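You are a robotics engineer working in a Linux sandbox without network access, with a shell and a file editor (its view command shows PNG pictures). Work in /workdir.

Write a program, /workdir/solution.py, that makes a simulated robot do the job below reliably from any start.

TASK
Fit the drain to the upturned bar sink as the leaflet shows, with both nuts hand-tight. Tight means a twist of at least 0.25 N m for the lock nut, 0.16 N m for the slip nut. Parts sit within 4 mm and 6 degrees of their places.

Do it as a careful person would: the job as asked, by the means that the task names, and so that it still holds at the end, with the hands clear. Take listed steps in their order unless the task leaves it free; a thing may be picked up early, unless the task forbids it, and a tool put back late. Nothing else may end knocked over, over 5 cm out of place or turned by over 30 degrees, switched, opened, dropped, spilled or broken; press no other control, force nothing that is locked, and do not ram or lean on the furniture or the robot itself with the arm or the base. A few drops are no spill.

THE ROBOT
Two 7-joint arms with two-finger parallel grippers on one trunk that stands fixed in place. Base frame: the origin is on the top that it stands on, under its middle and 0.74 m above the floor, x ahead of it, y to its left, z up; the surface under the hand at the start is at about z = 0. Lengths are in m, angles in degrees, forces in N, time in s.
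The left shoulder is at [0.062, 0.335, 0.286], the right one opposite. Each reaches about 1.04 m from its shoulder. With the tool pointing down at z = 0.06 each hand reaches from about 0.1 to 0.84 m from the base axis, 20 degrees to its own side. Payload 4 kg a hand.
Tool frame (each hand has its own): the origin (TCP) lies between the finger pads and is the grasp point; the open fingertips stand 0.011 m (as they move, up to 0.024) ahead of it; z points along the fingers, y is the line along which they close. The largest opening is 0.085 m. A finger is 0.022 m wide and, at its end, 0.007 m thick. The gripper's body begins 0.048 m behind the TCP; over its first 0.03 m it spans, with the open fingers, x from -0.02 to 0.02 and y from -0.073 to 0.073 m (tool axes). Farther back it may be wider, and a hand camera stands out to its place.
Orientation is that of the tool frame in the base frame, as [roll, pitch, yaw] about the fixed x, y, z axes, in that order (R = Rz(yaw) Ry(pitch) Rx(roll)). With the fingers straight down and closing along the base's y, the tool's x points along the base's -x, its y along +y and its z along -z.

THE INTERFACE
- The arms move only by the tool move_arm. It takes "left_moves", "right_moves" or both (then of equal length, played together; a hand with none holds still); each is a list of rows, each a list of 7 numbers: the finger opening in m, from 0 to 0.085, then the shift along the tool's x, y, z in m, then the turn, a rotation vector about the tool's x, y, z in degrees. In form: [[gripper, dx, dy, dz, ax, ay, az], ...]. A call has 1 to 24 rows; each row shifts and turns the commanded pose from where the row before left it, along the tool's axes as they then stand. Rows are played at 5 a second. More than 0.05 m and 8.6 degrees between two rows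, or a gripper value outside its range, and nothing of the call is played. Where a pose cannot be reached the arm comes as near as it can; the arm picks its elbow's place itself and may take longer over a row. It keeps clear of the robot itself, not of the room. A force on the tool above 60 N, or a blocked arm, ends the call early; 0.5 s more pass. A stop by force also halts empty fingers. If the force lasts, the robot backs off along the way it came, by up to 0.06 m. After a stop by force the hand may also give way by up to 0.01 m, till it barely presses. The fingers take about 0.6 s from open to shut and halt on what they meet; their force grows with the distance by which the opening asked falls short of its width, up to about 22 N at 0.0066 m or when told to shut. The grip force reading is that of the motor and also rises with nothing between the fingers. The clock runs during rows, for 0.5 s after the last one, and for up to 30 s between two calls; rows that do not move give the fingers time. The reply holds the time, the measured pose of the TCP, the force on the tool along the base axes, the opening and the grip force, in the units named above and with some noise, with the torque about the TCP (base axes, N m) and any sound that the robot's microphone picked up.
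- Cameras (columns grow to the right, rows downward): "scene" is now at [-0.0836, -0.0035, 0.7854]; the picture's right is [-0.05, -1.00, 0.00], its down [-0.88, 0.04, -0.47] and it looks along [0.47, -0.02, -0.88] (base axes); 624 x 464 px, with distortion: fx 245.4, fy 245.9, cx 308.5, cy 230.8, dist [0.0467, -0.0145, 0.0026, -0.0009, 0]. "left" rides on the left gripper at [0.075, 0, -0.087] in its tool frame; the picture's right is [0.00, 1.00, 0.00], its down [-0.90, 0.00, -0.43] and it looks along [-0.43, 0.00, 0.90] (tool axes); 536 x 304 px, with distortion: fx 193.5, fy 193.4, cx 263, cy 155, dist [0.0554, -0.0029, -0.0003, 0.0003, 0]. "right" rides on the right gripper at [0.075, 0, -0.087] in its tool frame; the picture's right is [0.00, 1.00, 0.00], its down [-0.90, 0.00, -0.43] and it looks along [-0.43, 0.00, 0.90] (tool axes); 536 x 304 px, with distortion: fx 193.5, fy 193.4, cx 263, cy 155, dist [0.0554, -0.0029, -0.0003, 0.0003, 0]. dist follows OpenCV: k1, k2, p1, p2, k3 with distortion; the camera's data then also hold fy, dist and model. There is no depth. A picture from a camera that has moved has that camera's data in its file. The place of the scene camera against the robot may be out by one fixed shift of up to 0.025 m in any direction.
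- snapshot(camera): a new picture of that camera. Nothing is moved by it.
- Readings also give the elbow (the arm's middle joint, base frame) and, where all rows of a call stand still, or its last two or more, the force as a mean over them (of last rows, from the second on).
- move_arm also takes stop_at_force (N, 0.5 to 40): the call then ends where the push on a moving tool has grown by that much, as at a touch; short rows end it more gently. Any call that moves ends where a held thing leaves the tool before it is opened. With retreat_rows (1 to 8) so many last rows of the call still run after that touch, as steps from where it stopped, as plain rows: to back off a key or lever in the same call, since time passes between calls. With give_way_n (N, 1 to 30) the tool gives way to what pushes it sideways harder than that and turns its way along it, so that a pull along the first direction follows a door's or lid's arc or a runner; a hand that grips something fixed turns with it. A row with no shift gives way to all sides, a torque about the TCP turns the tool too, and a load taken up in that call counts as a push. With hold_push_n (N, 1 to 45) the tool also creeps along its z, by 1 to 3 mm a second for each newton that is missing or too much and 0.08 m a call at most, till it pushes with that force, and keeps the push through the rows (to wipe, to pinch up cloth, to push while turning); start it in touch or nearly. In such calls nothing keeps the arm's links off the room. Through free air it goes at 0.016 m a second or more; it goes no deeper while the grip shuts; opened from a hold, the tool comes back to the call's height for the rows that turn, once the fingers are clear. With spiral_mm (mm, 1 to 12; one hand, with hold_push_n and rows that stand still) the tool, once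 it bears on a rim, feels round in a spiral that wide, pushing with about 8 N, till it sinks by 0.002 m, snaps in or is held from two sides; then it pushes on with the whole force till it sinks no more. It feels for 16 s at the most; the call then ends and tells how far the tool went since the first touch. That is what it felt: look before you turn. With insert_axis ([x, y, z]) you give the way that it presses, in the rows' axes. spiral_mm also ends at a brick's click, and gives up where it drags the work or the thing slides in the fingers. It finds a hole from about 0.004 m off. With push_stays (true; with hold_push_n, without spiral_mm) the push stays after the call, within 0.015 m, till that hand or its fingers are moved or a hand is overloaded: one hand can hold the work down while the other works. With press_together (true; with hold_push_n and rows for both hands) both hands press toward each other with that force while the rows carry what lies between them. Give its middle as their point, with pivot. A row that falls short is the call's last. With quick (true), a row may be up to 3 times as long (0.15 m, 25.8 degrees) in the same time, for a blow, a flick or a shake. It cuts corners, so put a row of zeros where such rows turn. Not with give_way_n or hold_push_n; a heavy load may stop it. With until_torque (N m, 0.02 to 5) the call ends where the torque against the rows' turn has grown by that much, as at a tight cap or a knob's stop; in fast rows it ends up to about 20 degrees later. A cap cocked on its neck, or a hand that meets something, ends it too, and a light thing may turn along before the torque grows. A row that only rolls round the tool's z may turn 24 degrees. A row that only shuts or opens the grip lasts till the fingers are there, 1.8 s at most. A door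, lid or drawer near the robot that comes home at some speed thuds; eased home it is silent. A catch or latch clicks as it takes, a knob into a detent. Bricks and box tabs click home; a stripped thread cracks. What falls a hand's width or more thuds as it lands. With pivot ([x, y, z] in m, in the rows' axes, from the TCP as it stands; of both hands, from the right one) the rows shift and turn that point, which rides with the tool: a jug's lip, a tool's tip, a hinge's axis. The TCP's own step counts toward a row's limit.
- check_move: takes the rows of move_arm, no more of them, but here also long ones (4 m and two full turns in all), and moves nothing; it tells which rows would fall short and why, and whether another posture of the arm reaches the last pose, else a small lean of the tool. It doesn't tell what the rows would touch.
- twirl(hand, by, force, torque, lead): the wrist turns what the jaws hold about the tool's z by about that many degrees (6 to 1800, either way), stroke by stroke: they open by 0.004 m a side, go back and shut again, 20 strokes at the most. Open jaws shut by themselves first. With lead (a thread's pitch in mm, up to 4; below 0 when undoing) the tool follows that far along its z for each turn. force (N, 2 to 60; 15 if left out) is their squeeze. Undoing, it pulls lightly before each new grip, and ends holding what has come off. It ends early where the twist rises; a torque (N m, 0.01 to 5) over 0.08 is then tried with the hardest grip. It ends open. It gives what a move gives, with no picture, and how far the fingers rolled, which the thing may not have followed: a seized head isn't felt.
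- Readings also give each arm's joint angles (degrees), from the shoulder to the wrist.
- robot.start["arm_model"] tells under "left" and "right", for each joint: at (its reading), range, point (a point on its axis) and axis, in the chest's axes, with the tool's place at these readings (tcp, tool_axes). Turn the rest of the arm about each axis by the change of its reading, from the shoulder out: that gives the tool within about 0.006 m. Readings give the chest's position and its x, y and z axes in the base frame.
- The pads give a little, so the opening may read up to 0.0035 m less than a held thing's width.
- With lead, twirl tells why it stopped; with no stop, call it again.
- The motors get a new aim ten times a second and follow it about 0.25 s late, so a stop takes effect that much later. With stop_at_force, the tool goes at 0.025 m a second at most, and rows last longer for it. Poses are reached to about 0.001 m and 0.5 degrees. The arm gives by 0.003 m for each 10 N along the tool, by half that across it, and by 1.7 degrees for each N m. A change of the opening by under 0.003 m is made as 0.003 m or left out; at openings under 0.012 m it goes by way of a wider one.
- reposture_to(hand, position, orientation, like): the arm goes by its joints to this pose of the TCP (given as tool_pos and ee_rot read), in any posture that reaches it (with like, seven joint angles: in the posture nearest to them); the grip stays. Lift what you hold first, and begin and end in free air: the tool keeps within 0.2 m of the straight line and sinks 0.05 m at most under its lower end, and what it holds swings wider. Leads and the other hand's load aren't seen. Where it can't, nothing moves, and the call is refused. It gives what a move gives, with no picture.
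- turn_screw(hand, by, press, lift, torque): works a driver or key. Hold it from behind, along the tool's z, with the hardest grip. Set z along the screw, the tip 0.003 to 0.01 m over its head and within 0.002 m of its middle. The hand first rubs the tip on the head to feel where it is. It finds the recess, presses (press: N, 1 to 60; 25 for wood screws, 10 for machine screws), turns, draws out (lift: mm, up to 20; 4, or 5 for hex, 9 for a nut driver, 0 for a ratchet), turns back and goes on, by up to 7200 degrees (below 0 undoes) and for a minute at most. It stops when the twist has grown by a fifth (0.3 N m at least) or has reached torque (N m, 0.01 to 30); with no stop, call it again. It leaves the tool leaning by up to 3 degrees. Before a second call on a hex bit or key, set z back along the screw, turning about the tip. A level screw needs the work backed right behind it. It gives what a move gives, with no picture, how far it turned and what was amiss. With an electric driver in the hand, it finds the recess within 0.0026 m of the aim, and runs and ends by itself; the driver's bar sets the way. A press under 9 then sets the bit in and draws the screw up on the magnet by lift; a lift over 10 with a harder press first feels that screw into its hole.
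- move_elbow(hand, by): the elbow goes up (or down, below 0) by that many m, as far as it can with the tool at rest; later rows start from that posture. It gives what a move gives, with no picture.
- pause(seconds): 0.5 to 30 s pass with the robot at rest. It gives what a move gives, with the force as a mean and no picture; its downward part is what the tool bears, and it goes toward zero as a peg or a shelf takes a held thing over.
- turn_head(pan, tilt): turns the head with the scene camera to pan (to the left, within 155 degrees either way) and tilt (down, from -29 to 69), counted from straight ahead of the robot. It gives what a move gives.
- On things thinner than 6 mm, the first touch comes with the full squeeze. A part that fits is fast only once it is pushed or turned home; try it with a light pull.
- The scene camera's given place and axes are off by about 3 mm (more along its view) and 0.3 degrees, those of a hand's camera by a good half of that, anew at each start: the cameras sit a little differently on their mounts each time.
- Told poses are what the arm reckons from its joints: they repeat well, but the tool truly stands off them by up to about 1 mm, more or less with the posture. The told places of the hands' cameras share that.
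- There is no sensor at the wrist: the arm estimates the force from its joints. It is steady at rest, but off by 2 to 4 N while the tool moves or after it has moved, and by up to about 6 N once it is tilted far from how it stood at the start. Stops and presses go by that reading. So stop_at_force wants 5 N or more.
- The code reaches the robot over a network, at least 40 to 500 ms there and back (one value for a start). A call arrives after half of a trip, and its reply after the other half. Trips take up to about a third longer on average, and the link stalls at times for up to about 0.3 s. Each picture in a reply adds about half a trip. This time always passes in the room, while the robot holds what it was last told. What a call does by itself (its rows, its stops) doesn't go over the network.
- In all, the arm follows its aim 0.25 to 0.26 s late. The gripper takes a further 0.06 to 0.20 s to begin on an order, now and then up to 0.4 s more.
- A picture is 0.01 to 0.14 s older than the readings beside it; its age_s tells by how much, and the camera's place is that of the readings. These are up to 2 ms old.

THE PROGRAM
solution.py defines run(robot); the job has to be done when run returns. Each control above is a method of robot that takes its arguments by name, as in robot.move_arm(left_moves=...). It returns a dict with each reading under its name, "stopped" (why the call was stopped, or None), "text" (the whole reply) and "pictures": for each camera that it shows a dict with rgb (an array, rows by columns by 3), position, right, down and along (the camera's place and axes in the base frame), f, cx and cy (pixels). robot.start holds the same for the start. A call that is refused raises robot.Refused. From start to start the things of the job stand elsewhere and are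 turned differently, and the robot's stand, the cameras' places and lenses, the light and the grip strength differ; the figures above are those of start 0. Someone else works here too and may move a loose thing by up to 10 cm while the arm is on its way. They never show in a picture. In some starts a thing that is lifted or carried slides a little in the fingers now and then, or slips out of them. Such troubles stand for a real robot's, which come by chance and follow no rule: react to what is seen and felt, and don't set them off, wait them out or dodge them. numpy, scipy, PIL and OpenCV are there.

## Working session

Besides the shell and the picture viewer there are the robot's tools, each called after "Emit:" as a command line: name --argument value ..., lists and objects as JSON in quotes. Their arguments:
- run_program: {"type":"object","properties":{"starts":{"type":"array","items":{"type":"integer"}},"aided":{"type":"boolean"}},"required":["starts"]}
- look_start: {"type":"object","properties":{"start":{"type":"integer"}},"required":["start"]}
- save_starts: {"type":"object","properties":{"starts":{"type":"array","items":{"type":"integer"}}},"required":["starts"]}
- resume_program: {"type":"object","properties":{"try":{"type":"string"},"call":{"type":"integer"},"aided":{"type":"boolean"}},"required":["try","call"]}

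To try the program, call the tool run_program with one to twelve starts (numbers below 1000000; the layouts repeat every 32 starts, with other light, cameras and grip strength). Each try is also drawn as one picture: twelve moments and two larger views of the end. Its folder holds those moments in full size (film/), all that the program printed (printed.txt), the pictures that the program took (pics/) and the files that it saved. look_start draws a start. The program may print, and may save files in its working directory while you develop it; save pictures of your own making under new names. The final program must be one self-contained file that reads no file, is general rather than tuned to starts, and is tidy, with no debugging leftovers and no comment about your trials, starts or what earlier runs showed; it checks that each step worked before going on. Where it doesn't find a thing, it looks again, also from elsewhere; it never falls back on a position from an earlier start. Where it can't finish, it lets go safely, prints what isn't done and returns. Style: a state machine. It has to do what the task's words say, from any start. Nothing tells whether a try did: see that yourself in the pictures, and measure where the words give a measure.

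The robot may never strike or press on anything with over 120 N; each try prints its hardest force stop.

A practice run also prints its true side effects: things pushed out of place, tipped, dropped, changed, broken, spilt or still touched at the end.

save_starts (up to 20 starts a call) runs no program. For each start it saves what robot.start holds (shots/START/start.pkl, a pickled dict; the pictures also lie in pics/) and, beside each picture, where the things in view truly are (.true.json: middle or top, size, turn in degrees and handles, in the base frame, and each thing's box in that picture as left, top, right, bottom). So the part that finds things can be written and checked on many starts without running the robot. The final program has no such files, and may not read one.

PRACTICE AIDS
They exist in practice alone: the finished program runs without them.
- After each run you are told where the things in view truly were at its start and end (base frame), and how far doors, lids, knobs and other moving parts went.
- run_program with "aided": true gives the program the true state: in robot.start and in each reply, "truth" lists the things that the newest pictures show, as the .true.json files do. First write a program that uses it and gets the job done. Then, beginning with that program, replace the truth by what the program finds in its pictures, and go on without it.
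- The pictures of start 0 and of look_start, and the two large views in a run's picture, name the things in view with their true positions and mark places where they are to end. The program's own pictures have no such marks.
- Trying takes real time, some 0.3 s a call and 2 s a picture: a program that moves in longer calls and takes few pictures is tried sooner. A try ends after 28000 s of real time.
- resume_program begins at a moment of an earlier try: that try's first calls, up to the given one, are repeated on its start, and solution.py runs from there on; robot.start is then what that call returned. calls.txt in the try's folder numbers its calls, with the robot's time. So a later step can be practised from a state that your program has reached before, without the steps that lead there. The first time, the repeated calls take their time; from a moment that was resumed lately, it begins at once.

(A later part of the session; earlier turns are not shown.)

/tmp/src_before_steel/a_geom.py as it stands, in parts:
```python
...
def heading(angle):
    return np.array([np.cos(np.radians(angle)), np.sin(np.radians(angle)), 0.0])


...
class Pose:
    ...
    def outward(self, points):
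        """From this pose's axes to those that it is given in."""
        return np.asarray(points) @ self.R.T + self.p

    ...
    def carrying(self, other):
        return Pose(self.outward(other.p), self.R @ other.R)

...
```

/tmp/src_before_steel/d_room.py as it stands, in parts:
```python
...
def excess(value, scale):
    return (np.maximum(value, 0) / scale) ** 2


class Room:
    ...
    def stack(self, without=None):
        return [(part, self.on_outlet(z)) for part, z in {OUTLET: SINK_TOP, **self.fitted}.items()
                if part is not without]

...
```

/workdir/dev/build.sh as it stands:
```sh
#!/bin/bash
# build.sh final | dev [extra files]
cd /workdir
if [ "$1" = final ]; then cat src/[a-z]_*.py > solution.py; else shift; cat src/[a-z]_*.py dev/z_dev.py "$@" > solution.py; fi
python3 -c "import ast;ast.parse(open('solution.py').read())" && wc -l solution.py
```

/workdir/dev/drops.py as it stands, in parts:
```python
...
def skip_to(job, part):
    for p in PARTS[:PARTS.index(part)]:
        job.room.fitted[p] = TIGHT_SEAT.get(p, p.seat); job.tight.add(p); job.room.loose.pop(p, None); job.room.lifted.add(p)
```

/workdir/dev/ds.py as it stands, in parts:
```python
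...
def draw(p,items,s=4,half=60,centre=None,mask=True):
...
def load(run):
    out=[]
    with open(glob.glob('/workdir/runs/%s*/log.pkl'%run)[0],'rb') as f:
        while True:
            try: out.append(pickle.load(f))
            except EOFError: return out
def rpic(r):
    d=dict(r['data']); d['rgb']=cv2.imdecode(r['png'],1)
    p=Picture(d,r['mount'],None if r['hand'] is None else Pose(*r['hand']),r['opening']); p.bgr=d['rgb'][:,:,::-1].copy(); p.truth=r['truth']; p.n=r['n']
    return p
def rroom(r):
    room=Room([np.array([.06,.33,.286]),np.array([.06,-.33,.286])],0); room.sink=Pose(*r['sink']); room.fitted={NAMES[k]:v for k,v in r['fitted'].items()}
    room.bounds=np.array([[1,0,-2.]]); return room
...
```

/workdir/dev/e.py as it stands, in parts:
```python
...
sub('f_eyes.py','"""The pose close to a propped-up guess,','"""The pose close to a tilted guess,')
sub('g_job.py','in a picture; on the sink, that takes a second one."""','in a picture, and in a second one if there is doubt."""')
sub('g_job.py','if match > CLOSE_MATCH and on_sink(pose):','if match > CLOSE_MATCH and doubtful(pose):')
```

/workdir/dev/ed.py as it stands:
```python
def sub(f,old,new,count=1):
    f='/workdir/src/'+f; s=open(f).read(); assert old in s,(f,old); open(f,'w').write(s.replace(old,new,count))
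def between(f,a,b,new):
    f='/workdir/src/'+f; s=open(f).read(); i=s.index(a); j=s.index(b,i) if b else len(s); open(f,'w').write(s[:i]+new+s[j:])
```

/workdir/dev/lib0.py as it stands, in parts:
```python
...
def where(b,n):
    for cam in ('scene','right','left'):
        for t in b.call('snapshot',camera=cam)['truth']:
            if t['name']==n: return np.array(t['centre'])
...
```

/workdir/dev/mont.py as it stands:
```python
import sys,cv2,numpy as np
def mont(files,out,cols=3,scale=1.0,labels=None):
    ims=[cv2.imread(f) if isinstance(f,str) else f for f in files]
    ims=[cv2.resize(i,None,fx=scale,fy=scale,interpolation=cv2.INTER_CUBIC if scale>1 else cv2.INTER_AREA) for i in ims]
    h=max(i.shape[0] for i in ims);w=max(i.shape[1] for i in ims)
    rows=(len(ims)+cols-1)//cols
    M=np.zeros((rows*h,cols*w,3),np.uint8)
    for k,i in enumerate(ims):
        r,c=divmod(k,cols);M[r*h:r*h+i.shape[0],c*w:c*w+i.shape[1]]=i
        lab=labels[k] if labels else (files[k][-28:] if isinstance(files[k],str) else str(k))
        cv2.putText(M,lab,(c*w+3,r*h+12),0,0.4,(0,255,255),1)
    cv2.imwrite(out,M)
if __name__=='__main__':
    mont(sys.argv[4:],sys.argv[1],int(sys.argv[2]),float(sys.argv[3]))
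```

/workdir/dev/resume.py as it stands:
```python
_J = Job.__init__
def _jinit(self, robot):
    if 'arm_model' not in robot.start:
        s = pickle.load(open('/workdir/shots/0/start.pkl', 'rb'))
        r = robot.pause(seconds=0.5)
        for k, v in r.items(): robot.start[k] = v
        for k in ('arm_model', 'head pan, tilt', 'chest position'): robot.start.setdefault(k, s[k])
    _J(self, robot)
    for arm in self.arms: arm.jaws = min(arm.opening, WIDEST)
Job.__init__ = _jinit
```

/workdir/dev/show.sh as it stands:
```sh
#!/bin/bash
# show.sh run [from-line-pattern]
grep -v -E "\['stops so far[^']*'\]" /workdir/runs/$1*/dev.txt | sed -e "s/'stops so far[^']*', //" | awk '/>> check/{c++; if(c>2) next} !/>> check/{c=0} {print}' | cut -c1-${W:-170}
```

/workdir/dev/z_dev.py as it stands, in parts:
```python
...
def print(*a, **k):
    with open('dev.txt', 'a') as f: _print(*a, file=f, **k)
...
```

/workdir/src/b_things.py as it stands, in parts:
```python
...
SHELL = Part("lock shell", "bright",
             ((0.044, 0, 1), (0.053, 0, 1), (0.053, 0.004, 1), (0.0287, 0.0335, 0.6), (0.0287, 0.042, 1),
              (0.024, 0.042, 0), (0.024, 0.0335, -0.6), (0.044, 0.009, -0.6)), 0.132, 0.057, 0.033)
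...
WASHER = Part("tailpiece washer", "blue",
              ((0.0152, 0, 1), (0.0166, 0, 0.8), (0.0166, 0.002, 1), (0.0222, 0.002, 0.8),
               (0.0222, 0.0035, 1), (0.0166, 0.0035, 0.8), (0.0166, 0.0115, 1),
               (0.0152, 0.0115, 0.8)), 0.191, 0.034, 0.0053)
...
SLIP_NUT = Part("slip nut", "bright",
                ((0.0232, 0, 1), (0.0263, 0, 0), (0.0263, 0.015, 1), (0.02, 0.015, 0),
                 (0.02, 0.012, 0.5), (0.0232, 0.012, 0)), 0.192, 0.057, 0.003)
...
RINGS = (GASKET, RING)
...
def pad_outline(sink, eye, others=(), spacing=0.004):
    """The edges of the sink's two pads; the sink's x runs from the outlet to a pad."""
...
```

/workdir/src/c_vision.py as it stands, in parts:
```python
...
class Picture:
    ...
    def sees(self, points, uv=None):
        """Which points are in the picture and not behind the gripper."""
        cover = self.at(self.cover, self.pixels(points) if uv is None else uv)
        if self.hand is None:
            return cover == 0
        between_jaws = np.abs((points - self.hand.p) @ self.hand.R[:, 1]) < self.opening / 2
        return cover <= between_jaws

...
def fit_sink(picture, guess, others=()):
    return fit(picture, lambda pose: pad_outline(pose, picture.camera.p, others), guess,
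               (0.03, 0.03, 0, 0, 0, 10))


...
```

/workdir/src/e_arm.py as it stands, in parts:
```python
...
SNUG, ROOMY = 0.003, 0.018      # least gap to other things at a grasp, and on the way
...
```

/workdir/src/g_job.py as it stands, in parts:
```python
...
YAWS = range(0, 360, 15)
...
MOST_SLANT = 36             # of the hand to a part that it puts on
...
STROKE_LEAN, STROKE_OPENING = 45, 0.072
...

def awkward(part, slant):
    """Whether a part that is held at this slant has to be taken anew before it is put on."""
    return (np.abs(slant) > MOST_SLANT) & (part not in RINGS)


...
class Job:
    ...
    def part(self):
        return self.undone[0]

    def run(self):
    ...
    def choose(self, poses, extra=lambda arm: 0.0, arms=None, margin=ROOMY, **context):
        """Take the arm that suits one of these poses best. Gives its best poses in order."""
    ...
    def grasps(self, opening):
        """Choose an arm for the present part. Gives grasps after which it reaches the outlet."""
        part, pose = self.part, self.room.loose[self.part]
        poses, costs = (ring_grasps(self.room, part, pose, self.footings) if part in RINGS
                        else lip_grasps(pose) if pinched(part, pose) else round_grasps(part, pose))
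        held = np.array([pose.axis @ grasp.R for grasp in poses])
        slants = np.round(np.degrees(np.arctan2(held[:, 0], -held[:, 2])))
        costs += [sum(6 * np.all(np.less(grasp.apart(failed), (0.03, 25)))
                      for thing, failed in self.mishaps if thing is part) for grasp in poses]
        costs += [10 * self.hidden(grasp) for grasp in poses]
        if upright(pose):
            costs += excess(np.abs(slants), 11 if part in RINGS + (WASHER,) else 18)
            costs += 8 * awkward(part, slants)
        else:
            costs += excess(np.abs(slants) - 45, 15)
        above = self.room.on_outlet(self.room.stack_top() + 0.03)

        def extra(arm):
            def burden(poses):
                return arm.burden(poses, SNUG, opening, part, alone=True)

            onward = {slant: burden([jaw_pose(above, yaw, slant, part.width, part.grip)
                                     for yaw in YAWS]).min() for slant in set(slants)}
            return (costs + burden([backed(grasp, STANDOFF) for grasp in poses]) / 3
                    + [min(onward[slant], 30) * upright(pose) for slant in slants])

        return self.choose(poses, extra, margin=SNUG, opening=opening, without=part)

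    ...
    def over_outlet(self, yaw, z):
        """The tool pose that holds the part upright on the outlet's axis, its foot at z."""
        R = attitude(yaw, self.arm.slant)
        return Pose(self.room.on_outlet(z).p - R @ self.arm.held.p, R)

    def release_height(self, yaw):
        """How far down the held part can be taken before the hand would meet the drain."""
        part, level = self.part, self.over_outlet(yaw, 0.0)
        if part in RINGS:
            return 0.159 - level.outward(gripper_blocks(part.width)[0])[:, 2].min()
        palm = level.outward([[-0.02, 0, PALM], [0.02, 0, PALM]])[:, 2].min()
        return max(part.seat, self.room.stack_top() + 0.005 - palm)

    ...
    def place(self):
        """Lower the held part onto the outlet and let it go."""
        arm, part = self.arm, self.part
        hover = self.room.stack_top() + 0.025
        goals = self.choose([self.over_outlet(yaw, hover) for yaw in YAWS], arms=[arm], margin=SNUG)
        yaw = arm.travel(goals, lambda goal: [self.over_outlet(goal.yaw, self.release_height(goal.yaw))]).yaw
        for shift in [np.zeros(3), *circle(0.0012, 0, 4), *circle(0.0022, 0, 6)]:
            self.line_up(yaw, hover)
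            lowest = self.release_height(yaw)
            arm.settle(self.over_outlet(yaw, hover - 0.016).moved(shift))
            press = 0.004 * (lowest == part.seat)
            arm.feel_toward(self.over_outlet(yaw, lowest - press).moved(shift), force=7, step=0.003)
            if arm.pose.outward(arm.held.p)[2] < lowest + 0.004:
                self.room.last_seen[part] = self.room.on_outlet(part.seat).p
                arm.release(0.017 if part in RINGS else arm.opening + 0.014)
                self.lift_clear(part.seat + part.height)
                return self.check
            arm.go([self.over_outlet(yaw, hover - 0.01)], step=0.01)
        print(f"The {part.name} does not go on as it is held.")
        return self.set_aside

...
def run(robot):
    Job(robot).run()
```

View /workdir/dev/m.png

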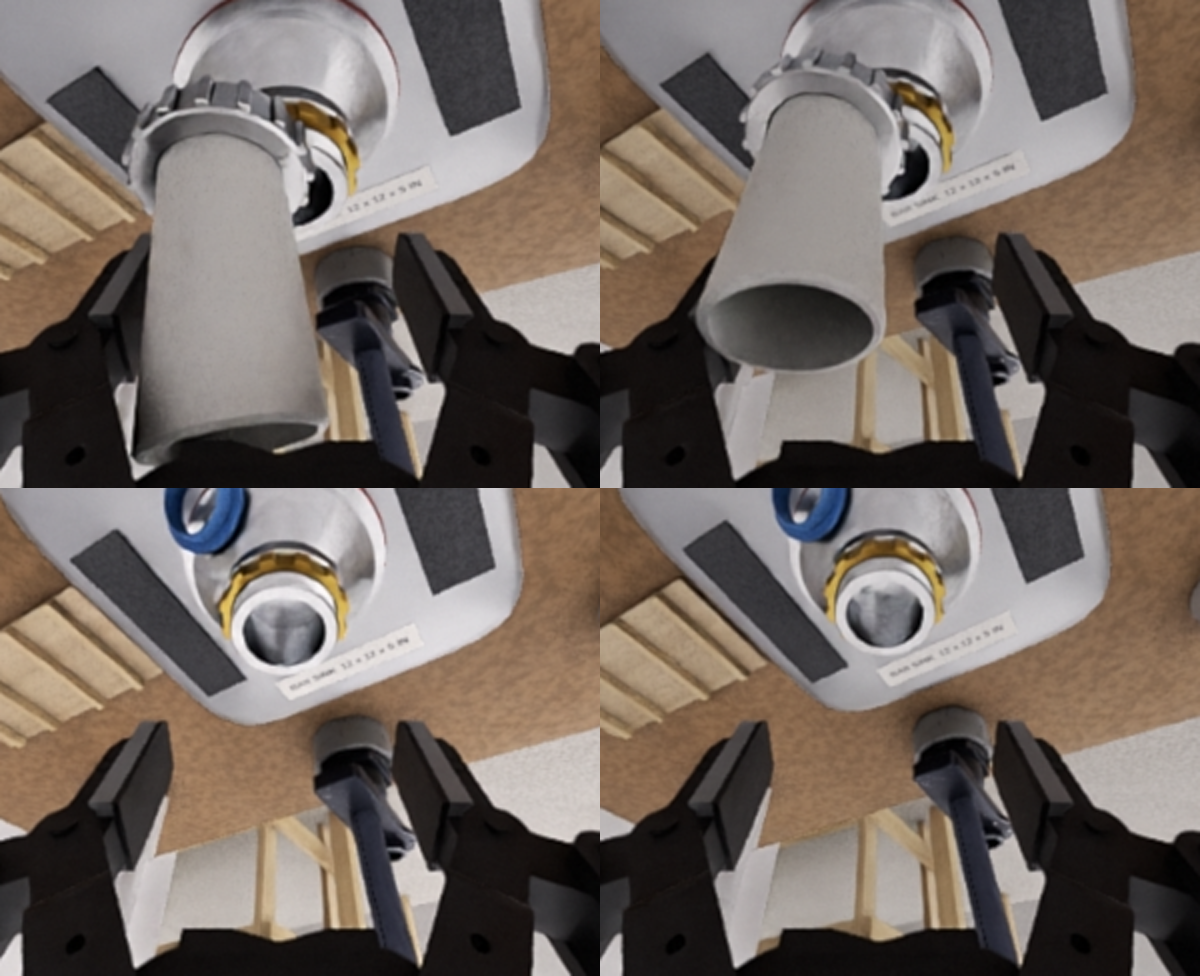

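```bash
cd /workdir && W=200 dev/show.sh 049_start35 | awk '/== pick \[lock shell\]/{f=1} f' | head -22; echo; W=200 dev/show.sh 049_start39 | awk '/== find \[tailpiece washer\]/{f=1} f' | head -50; echo;  W=200 dev/show.sh 049_start52 | awk '/== place \[lock nut\]/{f=1} f' | head -14; cat dev/ds.py; cat dev/drops.py
```

```text
== pick [lock shell] call 111 t=168
    114 right travel [ 0.049 -0.526  0.124] yaw -90 lean -24 q [-88, 22, 5, 127, 0, 55, 3]
    115 again 0.91 at [49.5, -492.0, -0.0] tilt 0 err [0.5, 2.0, -0.0] (true tilt 0)
    117 right feel_toward False left [-0.2, -0.7, 0.4] F [-2.8, 1.7, 0.5]
    119 again 0.90 at [49.5, -491.3, 0.0] tilt 0 err [0.5, 2.7, 0.0] (true tilt 0)
    120 right grasp opening 0.0580 force 36.7 held [20.1, 0.0, 51.7] slant -24
== place [lock shell] call 122 t=184
    127 right travel [ 0.36  -0.232  0.273] yaw -90 lean -24 q [-14, 4, -9, 114, -25, 66, -74]
    128 fit_held kept at [359.9, -229.5, 217.9] tilt 0 err [0.0, 2.6, -0.1] (true tilt 0)
    128 locate_sink False [360.3, -229.2] yaw 90.1
Setback: the sink does not show under the hand.
== recover [lock shell] call 128 t=195
== set_aside [lock shell] call 129 t=197
    133 right travel [ 0.625 -0.29   0.097] yaw -90 lean -24 q [-12, 49, -7, 77, -22, 59, -70]
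    134 right feel_toward False left [-0.9, -2.0, -1.0] F [-1.8, 1.5, -1.2] foot 0.0020
== find [lock shell] call 136 t=210
    139 right travel [ 0.639 -0.334  0.175] yaw -75 lean 0 q [1, 43, 3, 68, -2, 70, -73]
    140 best_match lock shell e3 0.92 at [626.5, -286.5, 0.0] tilt 0 err [0.5, 1.5, 0.0] (true tilt 0)
== fetch [lock shell] call 140 t=213
== pick [lock shell] call 140 t=213
    143 right travel [ 0.627 -0.287  0.128] yaw -75 lean 0 q [6, 44, 3, 74, -2, 62, -77]
    144 again 0.93 at [626.4, -286.2, -0.0] tilt 0 err [0.4, 1.8, -0.0] (true tilt 0)

== find [tailpiece washer] call 207 t=426
    212 right travel [-0.047  0.13   0.238] yaw 60 lean 0 q [95, 26, -12, 86, 6, 68, -48]
    213 best_match tailpiece washer e3 0.99 at [-87.2, 60.6, -0.0] tilt 0 err [-0.2, -0.4, -0.3] (true tilt 0)
== fetch [tailpiece washer] call 213 t=434
== pick [tailpiece washer] call 213 t=434
    220 right travel [ 0.265 -0.685  0.38 ] yaw -60 lean 0 q [-49, 13, 15, 78, -4, 89, 4]
    224 left travel [ 0.306 -0.211  0.256] yaw -128 lean 25 q [49, 36, -8, 71, -21, 67, 80]
    225 locate_sink True [288.7, -234.1] yaw 134.9 err [-1.3, -1.1]
    228 left travel [ 0.278 -0.207  0.256] yaw -68 lean 25 q [78, 23, 16, 93, -12, 40, 10]
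    229 locate_sink True [288.8, -234.3] yaw 135.0 err [-1.2, -1.3]
    233 left travel [ 0.26  -0.23   0.256] yaw -8 lean 25 q [95, 37, 24, 72, 11, 65, -73]
    234 locate_sink True [288.8, -234.3] yaw 135.0 err [-1.2, -1.3]
    234 calibrate 3 views [-0.2, -0.2, 1.0] [-0.05  0.02 -0.  ] sink [288.9, -234.1]
     >> check , 20, 21, 22, 23, 24 (row 10: the arm would meet the robot's body; short by 0.033 m and 2.0 degrees; another posture of the arm reaches the last pose)
    243 left travel [-0.11   0.083  0.099] yaw 135 lean -24 q [152, 24, 4, 131, 39, 36, 43]
    244 again 0.97 at [-86.4, 60.2, -0.0] tilt 0 err [0.6, -0.8, -0.3] (true tilt 0)
    247 left feel_toward False left [-0.4, 0.1, -0.6] F [0.0, -0.6, 0.8]
    250 again 0.94 at [-85.9, 59.2, -0.0] tilt 0 err [1.1, -1.8, -0.3] (true tilt 0)
    251 left grasp opening 0.0344 force 22.9 held [11.7, 0.0, 28.4] slant -24
== place [tailpiece washer] call 253 t=495
     >> check  8, 9, 10, 11, 12, 13 (row 5: the arm would meet the robot's body; short by 0.038 m and 4.0 degrees; another posture of the arm reaches the last pose)
     >> check , 11, 12, 13, 14, 15 (row 5: the arm would meet the robot's body; short by 0.025 m and 16.0 degrees; another posture of the arm reaches the last pose)
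Setback: the left hand has no way to where it is needed.
== recover [tailpiece washer] call 257 t=495
== set_aside [tailpiece washer] call 259 t=498
    263 left travel [-0.051  0.162  0.073] yaw -150 lean -24 q [141, 30, 11, 130, 3, 44, 16]
    264 left feel_toward False left [-0.4, -0.3, -0.1] F [0.4, 0.5, 0.7] foot 0.0011
== find [tailpiece washer] call 266 t=508
    269 left travel [-0.093  0.138  0.175] yaw -150 lean 0 q [136, 3, 9, 132, -1, 45, 23]
    270 best_match tailpiece washer e3 0.97 at [-50.2, 163.4, 0.0] tilt 0 err [-1.2, 0.4, -0.2] (true tilt 0)
== fetch [tailpiece washer] call 270 t=511
== pick [tailpiece washer] call 270 t=511
    278 left travel [0.23 0.33 0.38] yaw 0 lean 0 q [17, -21, 10, 109, 3, 92, -8]
    285 right travel [-0.042  0.166  0.104] yaw 15 lean -8 q [91, 40, -10, 90, -2, 52, -82]
    286 again 0.99 at [-50.3, 162.0, 0.0] tilt 0 err [-1.3, -1.0, -0.2] (true tilt 0)
    288 right feel_toward False left [-0.4, 0.2, 0.2] F [2.3, 0.0, -1.2]
    290 again 0.95 at [-50.1, 161.9, -0.0] tilt 0 err [-1.1, -1.1, -0.3] (true tilt 0)
    291 right grasp opening 0.0333 force 22.8 held [5.8, 0.0, 29.3] slant -8
== place [tailpiece washer] call 293 t=549
    297 right travel [ 0.287 -0.235  0.248] yaw 15 lean -8 q [25, 2, 4, 117, -1, 69, -6]
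    298 fit_held kept at [288.6, -234.1, 218.3] tilt 0 err [-1.4, -1.1, 0.0] (true tilt 0)
    298 locate_sink True [288.2, -234.0] yaw 134.8 err [-1.8, -1.0]
     >> 300 move_arm ['stopped in row 6 (right hand): the force on the tool changed by as much as was asked; the commanded pose now l']
    300 right feel_toward True left [-0.6, 0.3, -3.9] F [1.9, 0.0, 0.4] foot 0.1909
== check [tailpiece washer] call 302 t=563
    305 right travel [ 0.329 -0.223  0.296] yaw 15 lean -12 q [24, 8, 4, 102, -2, 83, -4]
    306 locate_sink True [288.3, -233.4] yaw 134.8 err [-1.7, -0.4]
    306 fit_seated tailpiece washer [0.0, 0.0, 0.0] tilt 0 true [0.29, -0.233, 0.196] [0.191, 0.202] tilt 0 yaw 1.0
== find [tailpiece] call 306 t=565
    310 right travel [ 0.125 -0.113  0.175] yaw 15 lean 0 q [52, 1, -21, 134, 1, 45, -59]

== place [lock nut] call 171 t=293
    175 left travel [0.307 0.147 0.242] yaw -45 lean -24 q [39, 22, 0, 97, 2, 85, 5]
    176 fit_held kept at [304.7, 149.9, 217.4] tilt 0 err [-0.3, -0.1, -0.1] (true tilt 0)
    176 locate_sink True [305.4, 148.9] yaw 45.1 err [1.4, -0.1]
     >> 179 move_arm ['stopped in row 6 (left hand): the force on the tool changed by as much as was asked; the commanded pose now li']
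    179 left feel_toward True left [-0.1, 0.8, -11.2] F [1.8, -0.4, -1.6] foot 0.1902
    181 fit_held kept at [306.0, 148.8, 208.2] tilt 0 err [-0.0, -0.2, -0.3] (true tilt 4)
    181 locate_sink True [305.5, 149.1] yaw 45.2 err [1.5, 0.1]
     >> 183 move_arm ['stopped in row 8 (left hand): the force on the tool changed by as much as was asked; the commanded pose now li']
    183 left feel_toward True left [0.7, 0.7, -5.5] F [-1.3, -0.6, -0.5] foot 0.1845
== check [lock nut] call 185 t=313
    188 left travel [0.348 0.107 0.279] yaw -45 lean -22 q [39, 26, 0, 83, 2, 94, 5]
    189 locate_sink True [306.5, 149.4] yaw 45.2 err [1.5, 0.4]
    189 fit_seated lock nut [0.0, 0.0, 0.0] tilt 0 true [0.305, 0.149, 0.187] [0.183, 0.192] tilt 0 yaw 126.0
import sys,glob,json,re,os,time,cv2,numpy as np
sys.path.insert(0,'/workdir/dev')
from mont import mont
src=''.join(open(f).read() for f in sorted(glob.glob('/workdir/src/[a-z]_*.py')))
exec(compile(src,'sol','exec'))
A0=np.column_stack([[0,1,0],[-0.9026,0,-0.4307],[-0.4307,0,0.9026]])
NAMES={p.name:p for p in PARTS}; NAMES['flanged tailpiece']=TAILPIECE
def pic(f,opening=0.085,mount=np.zeros(6)):
    d=json.load(open(f.replace('.png','.json'))); d['rgb']=cv2.imread(f)[:,:,::-1].copy()
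    hand=None
    if 'scene' not in f:
        R=np.column_stack([d[k] for k in('right','down','along')])@A0.T
        hand=Pose(np.array(d['position'])-R@CAMERA,R)
    p=Picture(d,mount,hand,opening); p.bgr=d['rgb'][:,:,::-1].copy(); p.f=f
    return p
def truth(k):
    T={}
    for c in('scene','left','right'):
        for t in json.load(open('/workdir/shots/%d/pics/000_%s.true.json'%(k%32,c)))['things']: T[t['name']]=t
    return T
def draw(p,items,s=4,half=60,centre=None,mask=True):
    im=cv2.resize(p.bgr,None,fx=s,fy=s,interpolation=cv2.INTER_CUBIC)
    if mask:
        for c in cv2.findContours(cv2.resize((p.cover==0).astype(np.uint8),None,fx=s,fy=s,interpolation=0),cv2.RETR_LIST,cv2.CHAIN_APPROX_NONE)[0]: cv2.polylines(im,[c],True,(255,255,0),1)
    U=[]
    for o,pose in items:
        uv,n=p.trace(o,pose);U.append(uv)
        for a,b in zip((uv+.5)*s-.5,n):
            cv2.circle(im,tuple(int(v*16) for v in a),14,(0,255,0),-1,cv2.LINE_AA,4)
    if centre is None:
        U=np.vstack(U);centre=(U.min(0)+U.max(0))/2
    if half is None: return im
    return cv2.getRectSubPix(im,(int(2*half*s),int(2*half*s)),tuple(float(v) for v in np.array(centre)*s))
import pickle
def load(run):
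    out=[]
    with open(glob.glob('/workdir/runs/%s*/log.pkl'%run)[0],'rb') as f:
        while True:
            try: out.append(pickle.load(f))
            except EOFError: return out
def rpic(r):
    d=dict(r['data']); d['rgb']=cv2.imdecode(r['png'],1)
    p=Picture(d,r['mount'],None if r['hand'] is None else Pose(*r['hand']),r['opening']); p.bgr=d['rgb'][:,:,::-1].copy(); p.truth=r['truth']; p.n=r['n']
    return p
def rroom(r):
    room=Room([np.array([.06,.33,.286]),np.array([.06,-.33,.286])],0); room.sink=Pose(*r['sink']); room.fitted={NAMES[k]:v for k,v in r['fitted'].items()}
    room.bounds=np.array([[1,0,-2.]]); return room
def tpose(r,part):
    t=r['truth'].get(part.name)
    return t and Pose(np.array(t['centre'])-part.height/2*UP,np.eye(3))
def crop(p,point,half=50,s=4):
    return draw(p,[],s,half,p.pixels(np.array(point)),False)

def checked(run,r):
    if r['state'] not in('check','confirm') or r['hand'] is None: return None
    if int(run[:3])>=23 and r['state']=='check' and r['fitted']: return NAMES[list(r['fitted'])[-1]]
    return r['part'] and NAMES[r['part']]
RUNS=sorted(os.path.basename(os.path.dirname(f)) for f in glob.glob('/workdir/runs/*/log.pkl'))
import random
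RNG = random.Random()
_c2 = Link.call
def dropcall(self, control, **a):
    job = DEV['job']; arm = job.arm if job else None
    key = arm and arm.name + '_moves'
    if control == 'move_arm' and arm.load and DEV['state'] == 'place' and DROPS.get(arm.load.name, 0) > 0 and key in a and 'stop_at_force' not in a:
        rows = a[key]
        if RNG.random() < len(rows) / 16 or length((arm.pose.p - job.room.sink.p)[:2]) < 0.07:
            k = RNG.randrange(len(rows)); DROPS[arm.load.name] -= 1
            rows = [list(r) for r in rows[:k + 2]]
            for r in rows[k:]: r[0] = min(arm.opening + 0.008, WIDEST)
            _c2(self, control, **{key: rows})
            print('   ## DROP', arm.load.name, 'from', np.round(arm.pose.p, 3)); arm.aim = arm.pose
            return _c2(self, control, **{key: [[0.0] * 7]})
    return _c2(self, control, **a)
Link.call = dropcall
def skip_to(job, part):
    for p in PARTS[:PARTS.index(part)]:
        job.room.fitted[p] = TIGHT_SEAT.get(p, p.seat); job.tight.add(p); job.room.loose.pop(p, None); job.room.lifted.add(p)
```

```bash
cd /workdir/dev && cat > t.py <<'EOF'
from ds import *
L=load('049_start35'); r=[x for x in L if x['n']==128][0]; p=rpic(r); room=rroom(r)
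held=p.hand.carrying(Pose(*r['held']))
others=room.stack()+[(SHELL,held)]
o=pad_outline(room.sink,p.camera.p,others)
print(len(o.points), p.sees(room.sink.outward(o.points)).sum(), fit_sink(p,room.sink,others)[0])
cv2.imwrite('m.png',draw(p,[(o,room.sink)],2,None))
EOF
python3 t.py
```

```text
68 0 0.0
```

View /workdir/dev/m.png

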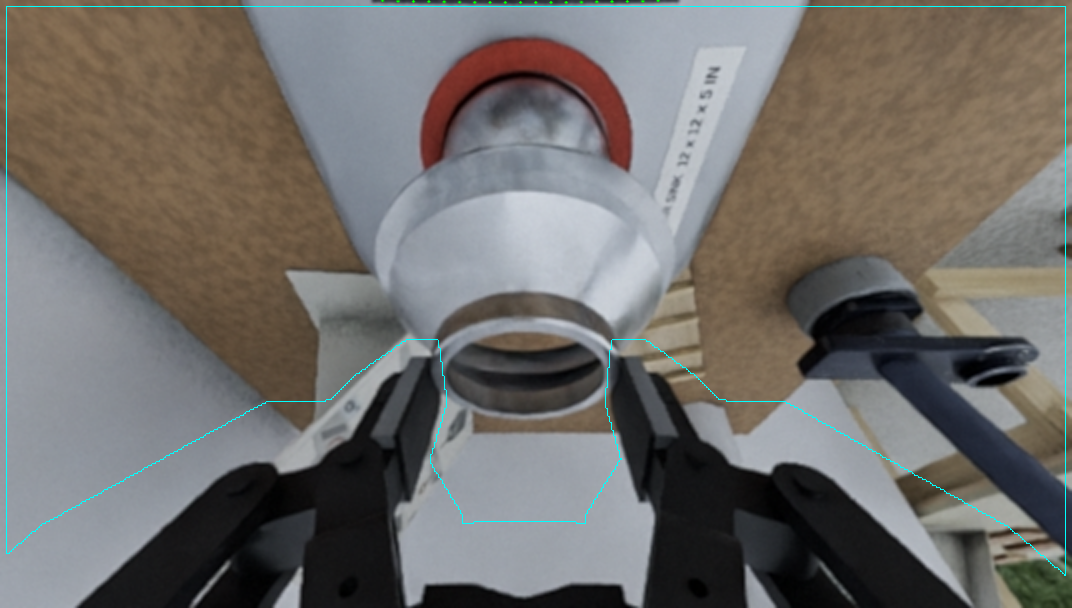

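```bash
cd /workdir/dev && cat > t.py <<'EOF'
from ed import *
sub('g_job.py','''def awkward(part, slant):
    """Whether a part that is held at this slant has to be taken anew before it is put on."""
    return (np.abs(slant) > MOST_SLANT) & (part not in RINGS)
''','''def sidelong(part, slant):
    """Whether the slip nut is held so that the palm passes beside the tailpiece, not over it."""
    return (np.abs(slant - STROKE_LEAN) < 7) & (part is SLIP_NUT)


def awkward(part, slant):
    """Whether a part that is held at this slant has to be taken anew before it is put on."""
    return (np.abs(slant) > MOST_SLANT) & (part not in RINGS) & ~sidelong(part, slant)
''')
sub('g_job.py','''            costs += excess(np.abs(slants), 11 if part in RINGS + (WASHER,) else 18)
            costs += 8 * awkward(part, slants)
''','''            usual = excess(np.abs(slants), 11 if part in RINGS + (WASHER,) else 18) + 6 * (part is SLIP_NUT)
            costs += np.where(sidelong(part, slants), slants / 16, usual) + 8 * awkward(part, slants)
''')
sub('g_job.py','''        palm = level.outward([[-0.02''','''        if sidelong(part, self.arm.slant):      # just over the tailpiece's flange
            return part.seat + 0.006
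        palm = level.outward([[-0.02''')
sub('g_job.py','''        goals = self.choose([self.over_outlet(yaw, hover) for yaw in YAWS], arms=[arm], margin=SNUG)
''','''        # A low camera in line with the pads has one below its view and the other behind the part.
        in_line = np.abs([heading(yaw) @ self.room.sink.R[:, 0] for yaw in YAWS]) * (arm.slant < -10)
        goals = self.choose([self.over_outlet(yaw, hover) for yaw in YAWS],
                            lambda arm: excess(in_line - 0.7, 0.15), [arm], SNUG)
''')
EOF
python3 t.py && cat > x11.py <<'EOF'
DROPS = {}
def dev_main(job):
    skip_to(job, SLIP_NUT)
    job.run()
EOF
cd .. && awk 'length>110' src/*; dev/build.sh dev dev/drops.py dev/resume.py dev/x11.py; for r in runs/049* runs/048*; do echo $r $(grep -m1 "== find \[slip nut\]" $r/dev.txt); done
```

```text
2174 solution.py
runs/049_start35 == find [slip nut] call 286 t=534
runs/049_start38 == find [slip nut] call 266 t=463
runs/049_start39 == find [slip nut] call 338 t=603
runs/049_start41 == find [slip nut] call 310 t=666
runs/049_start42 == find [slip nut] call 292 t=562
runs/049_start44 == find [slip nut] call 282 t=498
runs/049_start46 == find [slip nut] call 284 t=515
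runs/049_start48 == find [slip nut] call 287 t=555
runs/049_start49 == find [slip nut] call 283 t=522
runs/049_start52 == find [slip nut] call 280 t=568
runs/049_start56 == find [slip nut] call 281 t=534
runs/049_start63 == find [slip nut] call 292 t=530
runs/048_start33 == find [slip nut] call 285 t=493
runs/048_start34 == find [slip nut] call 288 t=494
runs/048_start40 == find [slip nut] call 292 t=592
runs/048_start43 == find [slip nut] call 290 t=506
runs/048_start45 == find [slip nut] call 283 t=506
runs/048_start47 == find [slip nut] call 378 t=851
```

Emit:
resume_program --try "049_start48" --call 287 --aided true

```text
start 48: the program ran to its end; ended at 909 s after 201 calls; force stops 0; side effects: none; picture: runs/052_start48/film.png
truly, at the start (base frame, m): rubber gasket middle [0.278, 0.322, 0.02], turned -90.0 degrees; friction ring middle [0.278, 0.186, 0.019], turned -90.0 degrees; lock shell middle [0.204, -0.317, 0.021], turned -82.0 degrees; flanged tailpiece middle [0.555, -0.271, 0.038], turned -147.0 degrees; lock nut middle [0.467, -0.498, 0.005], turned 167.0 degrees; slip nut middle [0.351, -0.365, 0.008], turned 126.0 degrees; bar sink middle [0.31, -0.08, 0.097], turned -90.0 degrees; sink clip carton middle [0.63, -0.56, 0.04], turned -97.0 degrees; drain leaflet middle [0.594, 0.304, 0.133], turned -93.0 degrees
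truly, at the end (base frame, m): rubber gasket middle [0.307, -0.078, 0.129], turned -86.0 degrees; friction ring middle [0.308, -0.079, 0.131], turned -89.0 degrees; lock shell middle [0.308, -0.078, 0.153], turned -85.0 degrees; flanged tailpiece middle [0.308, -0.078, 0.233], turned -143.0 degrees; lock nut middle [0.308, -0.078, 0.178], turned -166.0 degrees; slip nut middle [0.308, -0.078, 0.193], turned 130.0 degrees; drain leaflet middle [0.594, 0.304, 0.133], turned -93.0 degrees; seal rest middle [0.278, 0.254, 0.009], turned -90.0 degrees
The drain is fitted and both nuts are tight.
```

```bash
cd /workdir && W=200 dev/show.sh 052 | head -60
```

```text
== survey [slip nut] call 0 t=555
    1 locate_sink True [332.1, -85.6] yaw 90.2 err [22.1, -5.6]
    6 right travel [ 0.293 -0.563  0.38 ] yaw -45 lean 0 q [-39, 2, 7, 91, 0, 87, 0]
    7 best_match tailpiece e1 0.41 at [-134.8, 429.1, -0.0] tilt 0 err [-445.8, 508.1, -195.0] (true tilt 0)
    7 best_match tailpiece e1 0.41 at [-134.7, 428.6, 0.0] tilt 0 err [-445.7, 507.6, -195.0] (true tilt 0)
    7 best_match slip nut e1 0.89 at [374.7, -377.0, 0.0] tilt 0 err [23.7, -12.0, -0.5] (true tilt 0)
    7 best_match slip nut e1 0.86 at [374.8, -377.1, 0.0] tilt 0 err [23.8, -12.1, -0.5] (true tilt 0)
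== find [slip nut] call 7 t=566
    12 right travel [-0.005 -0.571  0.38 ] yaw -105 lean 0 q [-99, -9, 5, 101, 1, 88, -1]
    15 left travel [ 0.345 -0.06   0.317] yaw -117 lean 25 q [37, 19, -2, 87, -25, 70, 86]
    16 locate_sink True [309.3, -80.3] yaw 90.0 err [-0.7, -0.3]
    19 left travel [ 0.294 -0.057  0.317] yaw -57 lean 25 q [62, 3, 3, 107, 1, 45, -3]
    20 locate_sink True [310.5, -80.3] yaw 90.0 err [0.5, -0.3]
    23 left travel [ 0.361 -0.059  0.312] yaw 23 lean 0 q [62, 26, 17, 73, -7, 82, -69]
    24 locate_sink True [312.0, -78.2] yaw 90.0 err [2.0, 1.8]
    24 calibrate 3 views [-0.3, 1.3, 2.6] [-0.05  0.02  0.02] sink [310.1, -78.8]
    27 left travel [ 0.355 -0.357  0.179] yaw -45 lean 25 q [72, 51, 4, 56, 10, 51, -30]
    28 best_match slip nut e3 0.98 at [350.1, -364.1, -0.0] tilt 0 err [-0.9, 0.9, -0.5] (true tilt 0)
== fetch [slip nut] call 28 t=601
== pick [slip nut] call 28 t=601
    32 left travel [ 0.378 -0.316  0.083] yaw -120 lean 40 q [33, 67, -39, 61, -4, 44, 76]
    33 again 0.97 at [350.2, -363.9, -0.0] tilt 0 err [-0.8, 1.1, -0.5] (true tilt 0)
    35 left feel_toward False left [0.4, -0.2, 0.2] F [-0.6, 1.5, 2.7]
    37 again 0.91 at [350.0, -363.6, -0.0] tilt 0 err [-1.0, 1.4, -0.5] (true tilt 0)
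    38 left grasp opening 0.0580 force 26.3 held [-10.8, 0.0, 23.9] slant 40
== place [slip nut] call 40 t=618
    46 left travel [ 0.314 -0.073  0.321] yaw -120 lean 40 q [28, 19, -6, 95, -41, 69, 102]
    47 fit_held kept at [309.8, -78.5, 295.6] tilt 0 err [0.8, 0.5, 0.1] (true tilt 0)
    47 locate_sink True [310.5, -78.7] yaw 90.1 err [0.5, 1.3]
    50 left feel_toward False left [-0.9, -1.2, -0.7] F [0.3, 1.0, 1.0] foot 0.1987
== check [slip nut] call 52 t=641
    58 right travel [ 0.35 -0.62  0.38] yaw -45 lean 0 q [-46, 13, -1, 78, 0, 89, 0]
    61 left travel [ 0.289 -0.116  0.297] yaw -120 lean -12 q [69, 32, 1, 65, 9, 90, 52]
    62 locate_sink True [310.3, -79.3] yaw 90.0 err [0.3, 0.7]
    62 fit_seated slip nut [0.0, 0.0, 0.0] tilt 0 true [0.31, -0.08, 0.199] [0.192, 0.207] tilt 0 yaw 128.0
== tighten_slip_nut [slip nut] call 62 t=655
    67 left travel [0.379 0.415 0.38 ] yaw 15 lean 0 q [-13, 2, 3, 91, 0, 87, 1]
    72 right travel [ 0.355 -0.111  0.312] yaw -35 lean 0 q [28, 9, -10, 96, 2, 75, -73]
    73 locate_sink True [314.4, -78.8] yaw 89.8 err [4.4, 1.2]
    76 right travel [ 0.294 -0.099  0.317] yaw 45 lean 25 q [34, -14, -7, 122, -5, 47, 6]
    77 locate_sink True [311.3, -75.1] yaw 89.9 err [1.3, 4.9]
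    80 right travel [ 0.28  -0.03   0.312] yaw 125 lean 0 q [45, 10, -10, 95, 2, 75, 70]
    81 locate_sink True [307.2, -77.2] yaw 89.8 err [-2.8, 2.8]
    81 calibrate 3 views [1.4, 2.2, 1.0] [-0.13  0.11  0.  ] sink [310.7, -78.6]
    85 right travel [ 0.355 -0.124  0.329] yaw -45 lean 0 q [48, 7, 15, 95, -2, 78, -78]
    86 locate_sink True [310.7, -78.4] yaw 89.8 err [0.7, 1.6]
    91 right travel [ 0.259 -0.079  0.257] yaw -180 lean -45 q [78, 6, -18, 132, 54, 63, 50]
    94 right feel_toward False left [-0.1, -0.6, -0.1] F [0.3, -2.8, -0.2]
    97 right stroke 90 False opening 0.0571 Mz -0.24 F [-1.3, -4.0, -0.1] q [19, 98, 25]
    103 right stroke 90 False opening 0.0571 Mz -0.37 F [-0.9, -3.3, 0.5] q [19, 98, 25]
    109 right stroke 90 False opening 0.0571 Mz -0.22 F [-2.4, -1.2, -1.1] q [19, 98, 24]
    114 right stroke 90 False opening 0.0571 Mz -0.26 F [-1.4, -5.6, -1.1] q [19, 98, 24]
    120 right stroke 90 False opening 0.0571 Mz -0.17 F [-2.0, -3.7, -1.6] q [19, 98, 24]
    126 right stroke 90 False opening 0.0571 Mz -0.38 F [0.2, -4.2, -1.5] q [19, 98, 24]
    132 right stroke 90 False opening 0.0571 Mz -0.29 F [-2.5, -4.4, 1.2] q [19, 98, 24]
    138 right stroke 90 False opening 0.0571 Mz -0.29 F [-3.2, -4.8, -1.4] q [19, 98, 24]
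    144 right stroke 90 False opening 0.0568 Mz -0.29 F [-3.6, -4.3, -1.4] q [19, 98, 24]
    149 right stroke 90 False opening 0.0568 Mz -0.15 F [-3.9, -3.3, -0.5] q [19, 98, 23]
    155 right stroke 90 False opening 0.0568 Mz -0.16 F [-2.7, -4.5, -1.4] q [19, 98, 23]
    161 right stroke 89 False opening 0.0571 Mz 0.15 F [-2.2, -2.8, 0.2] q [20, 97, 23]
```

```bash
cd /workdir && dev/build.sh dev
```

```text
2140 solution.py
```

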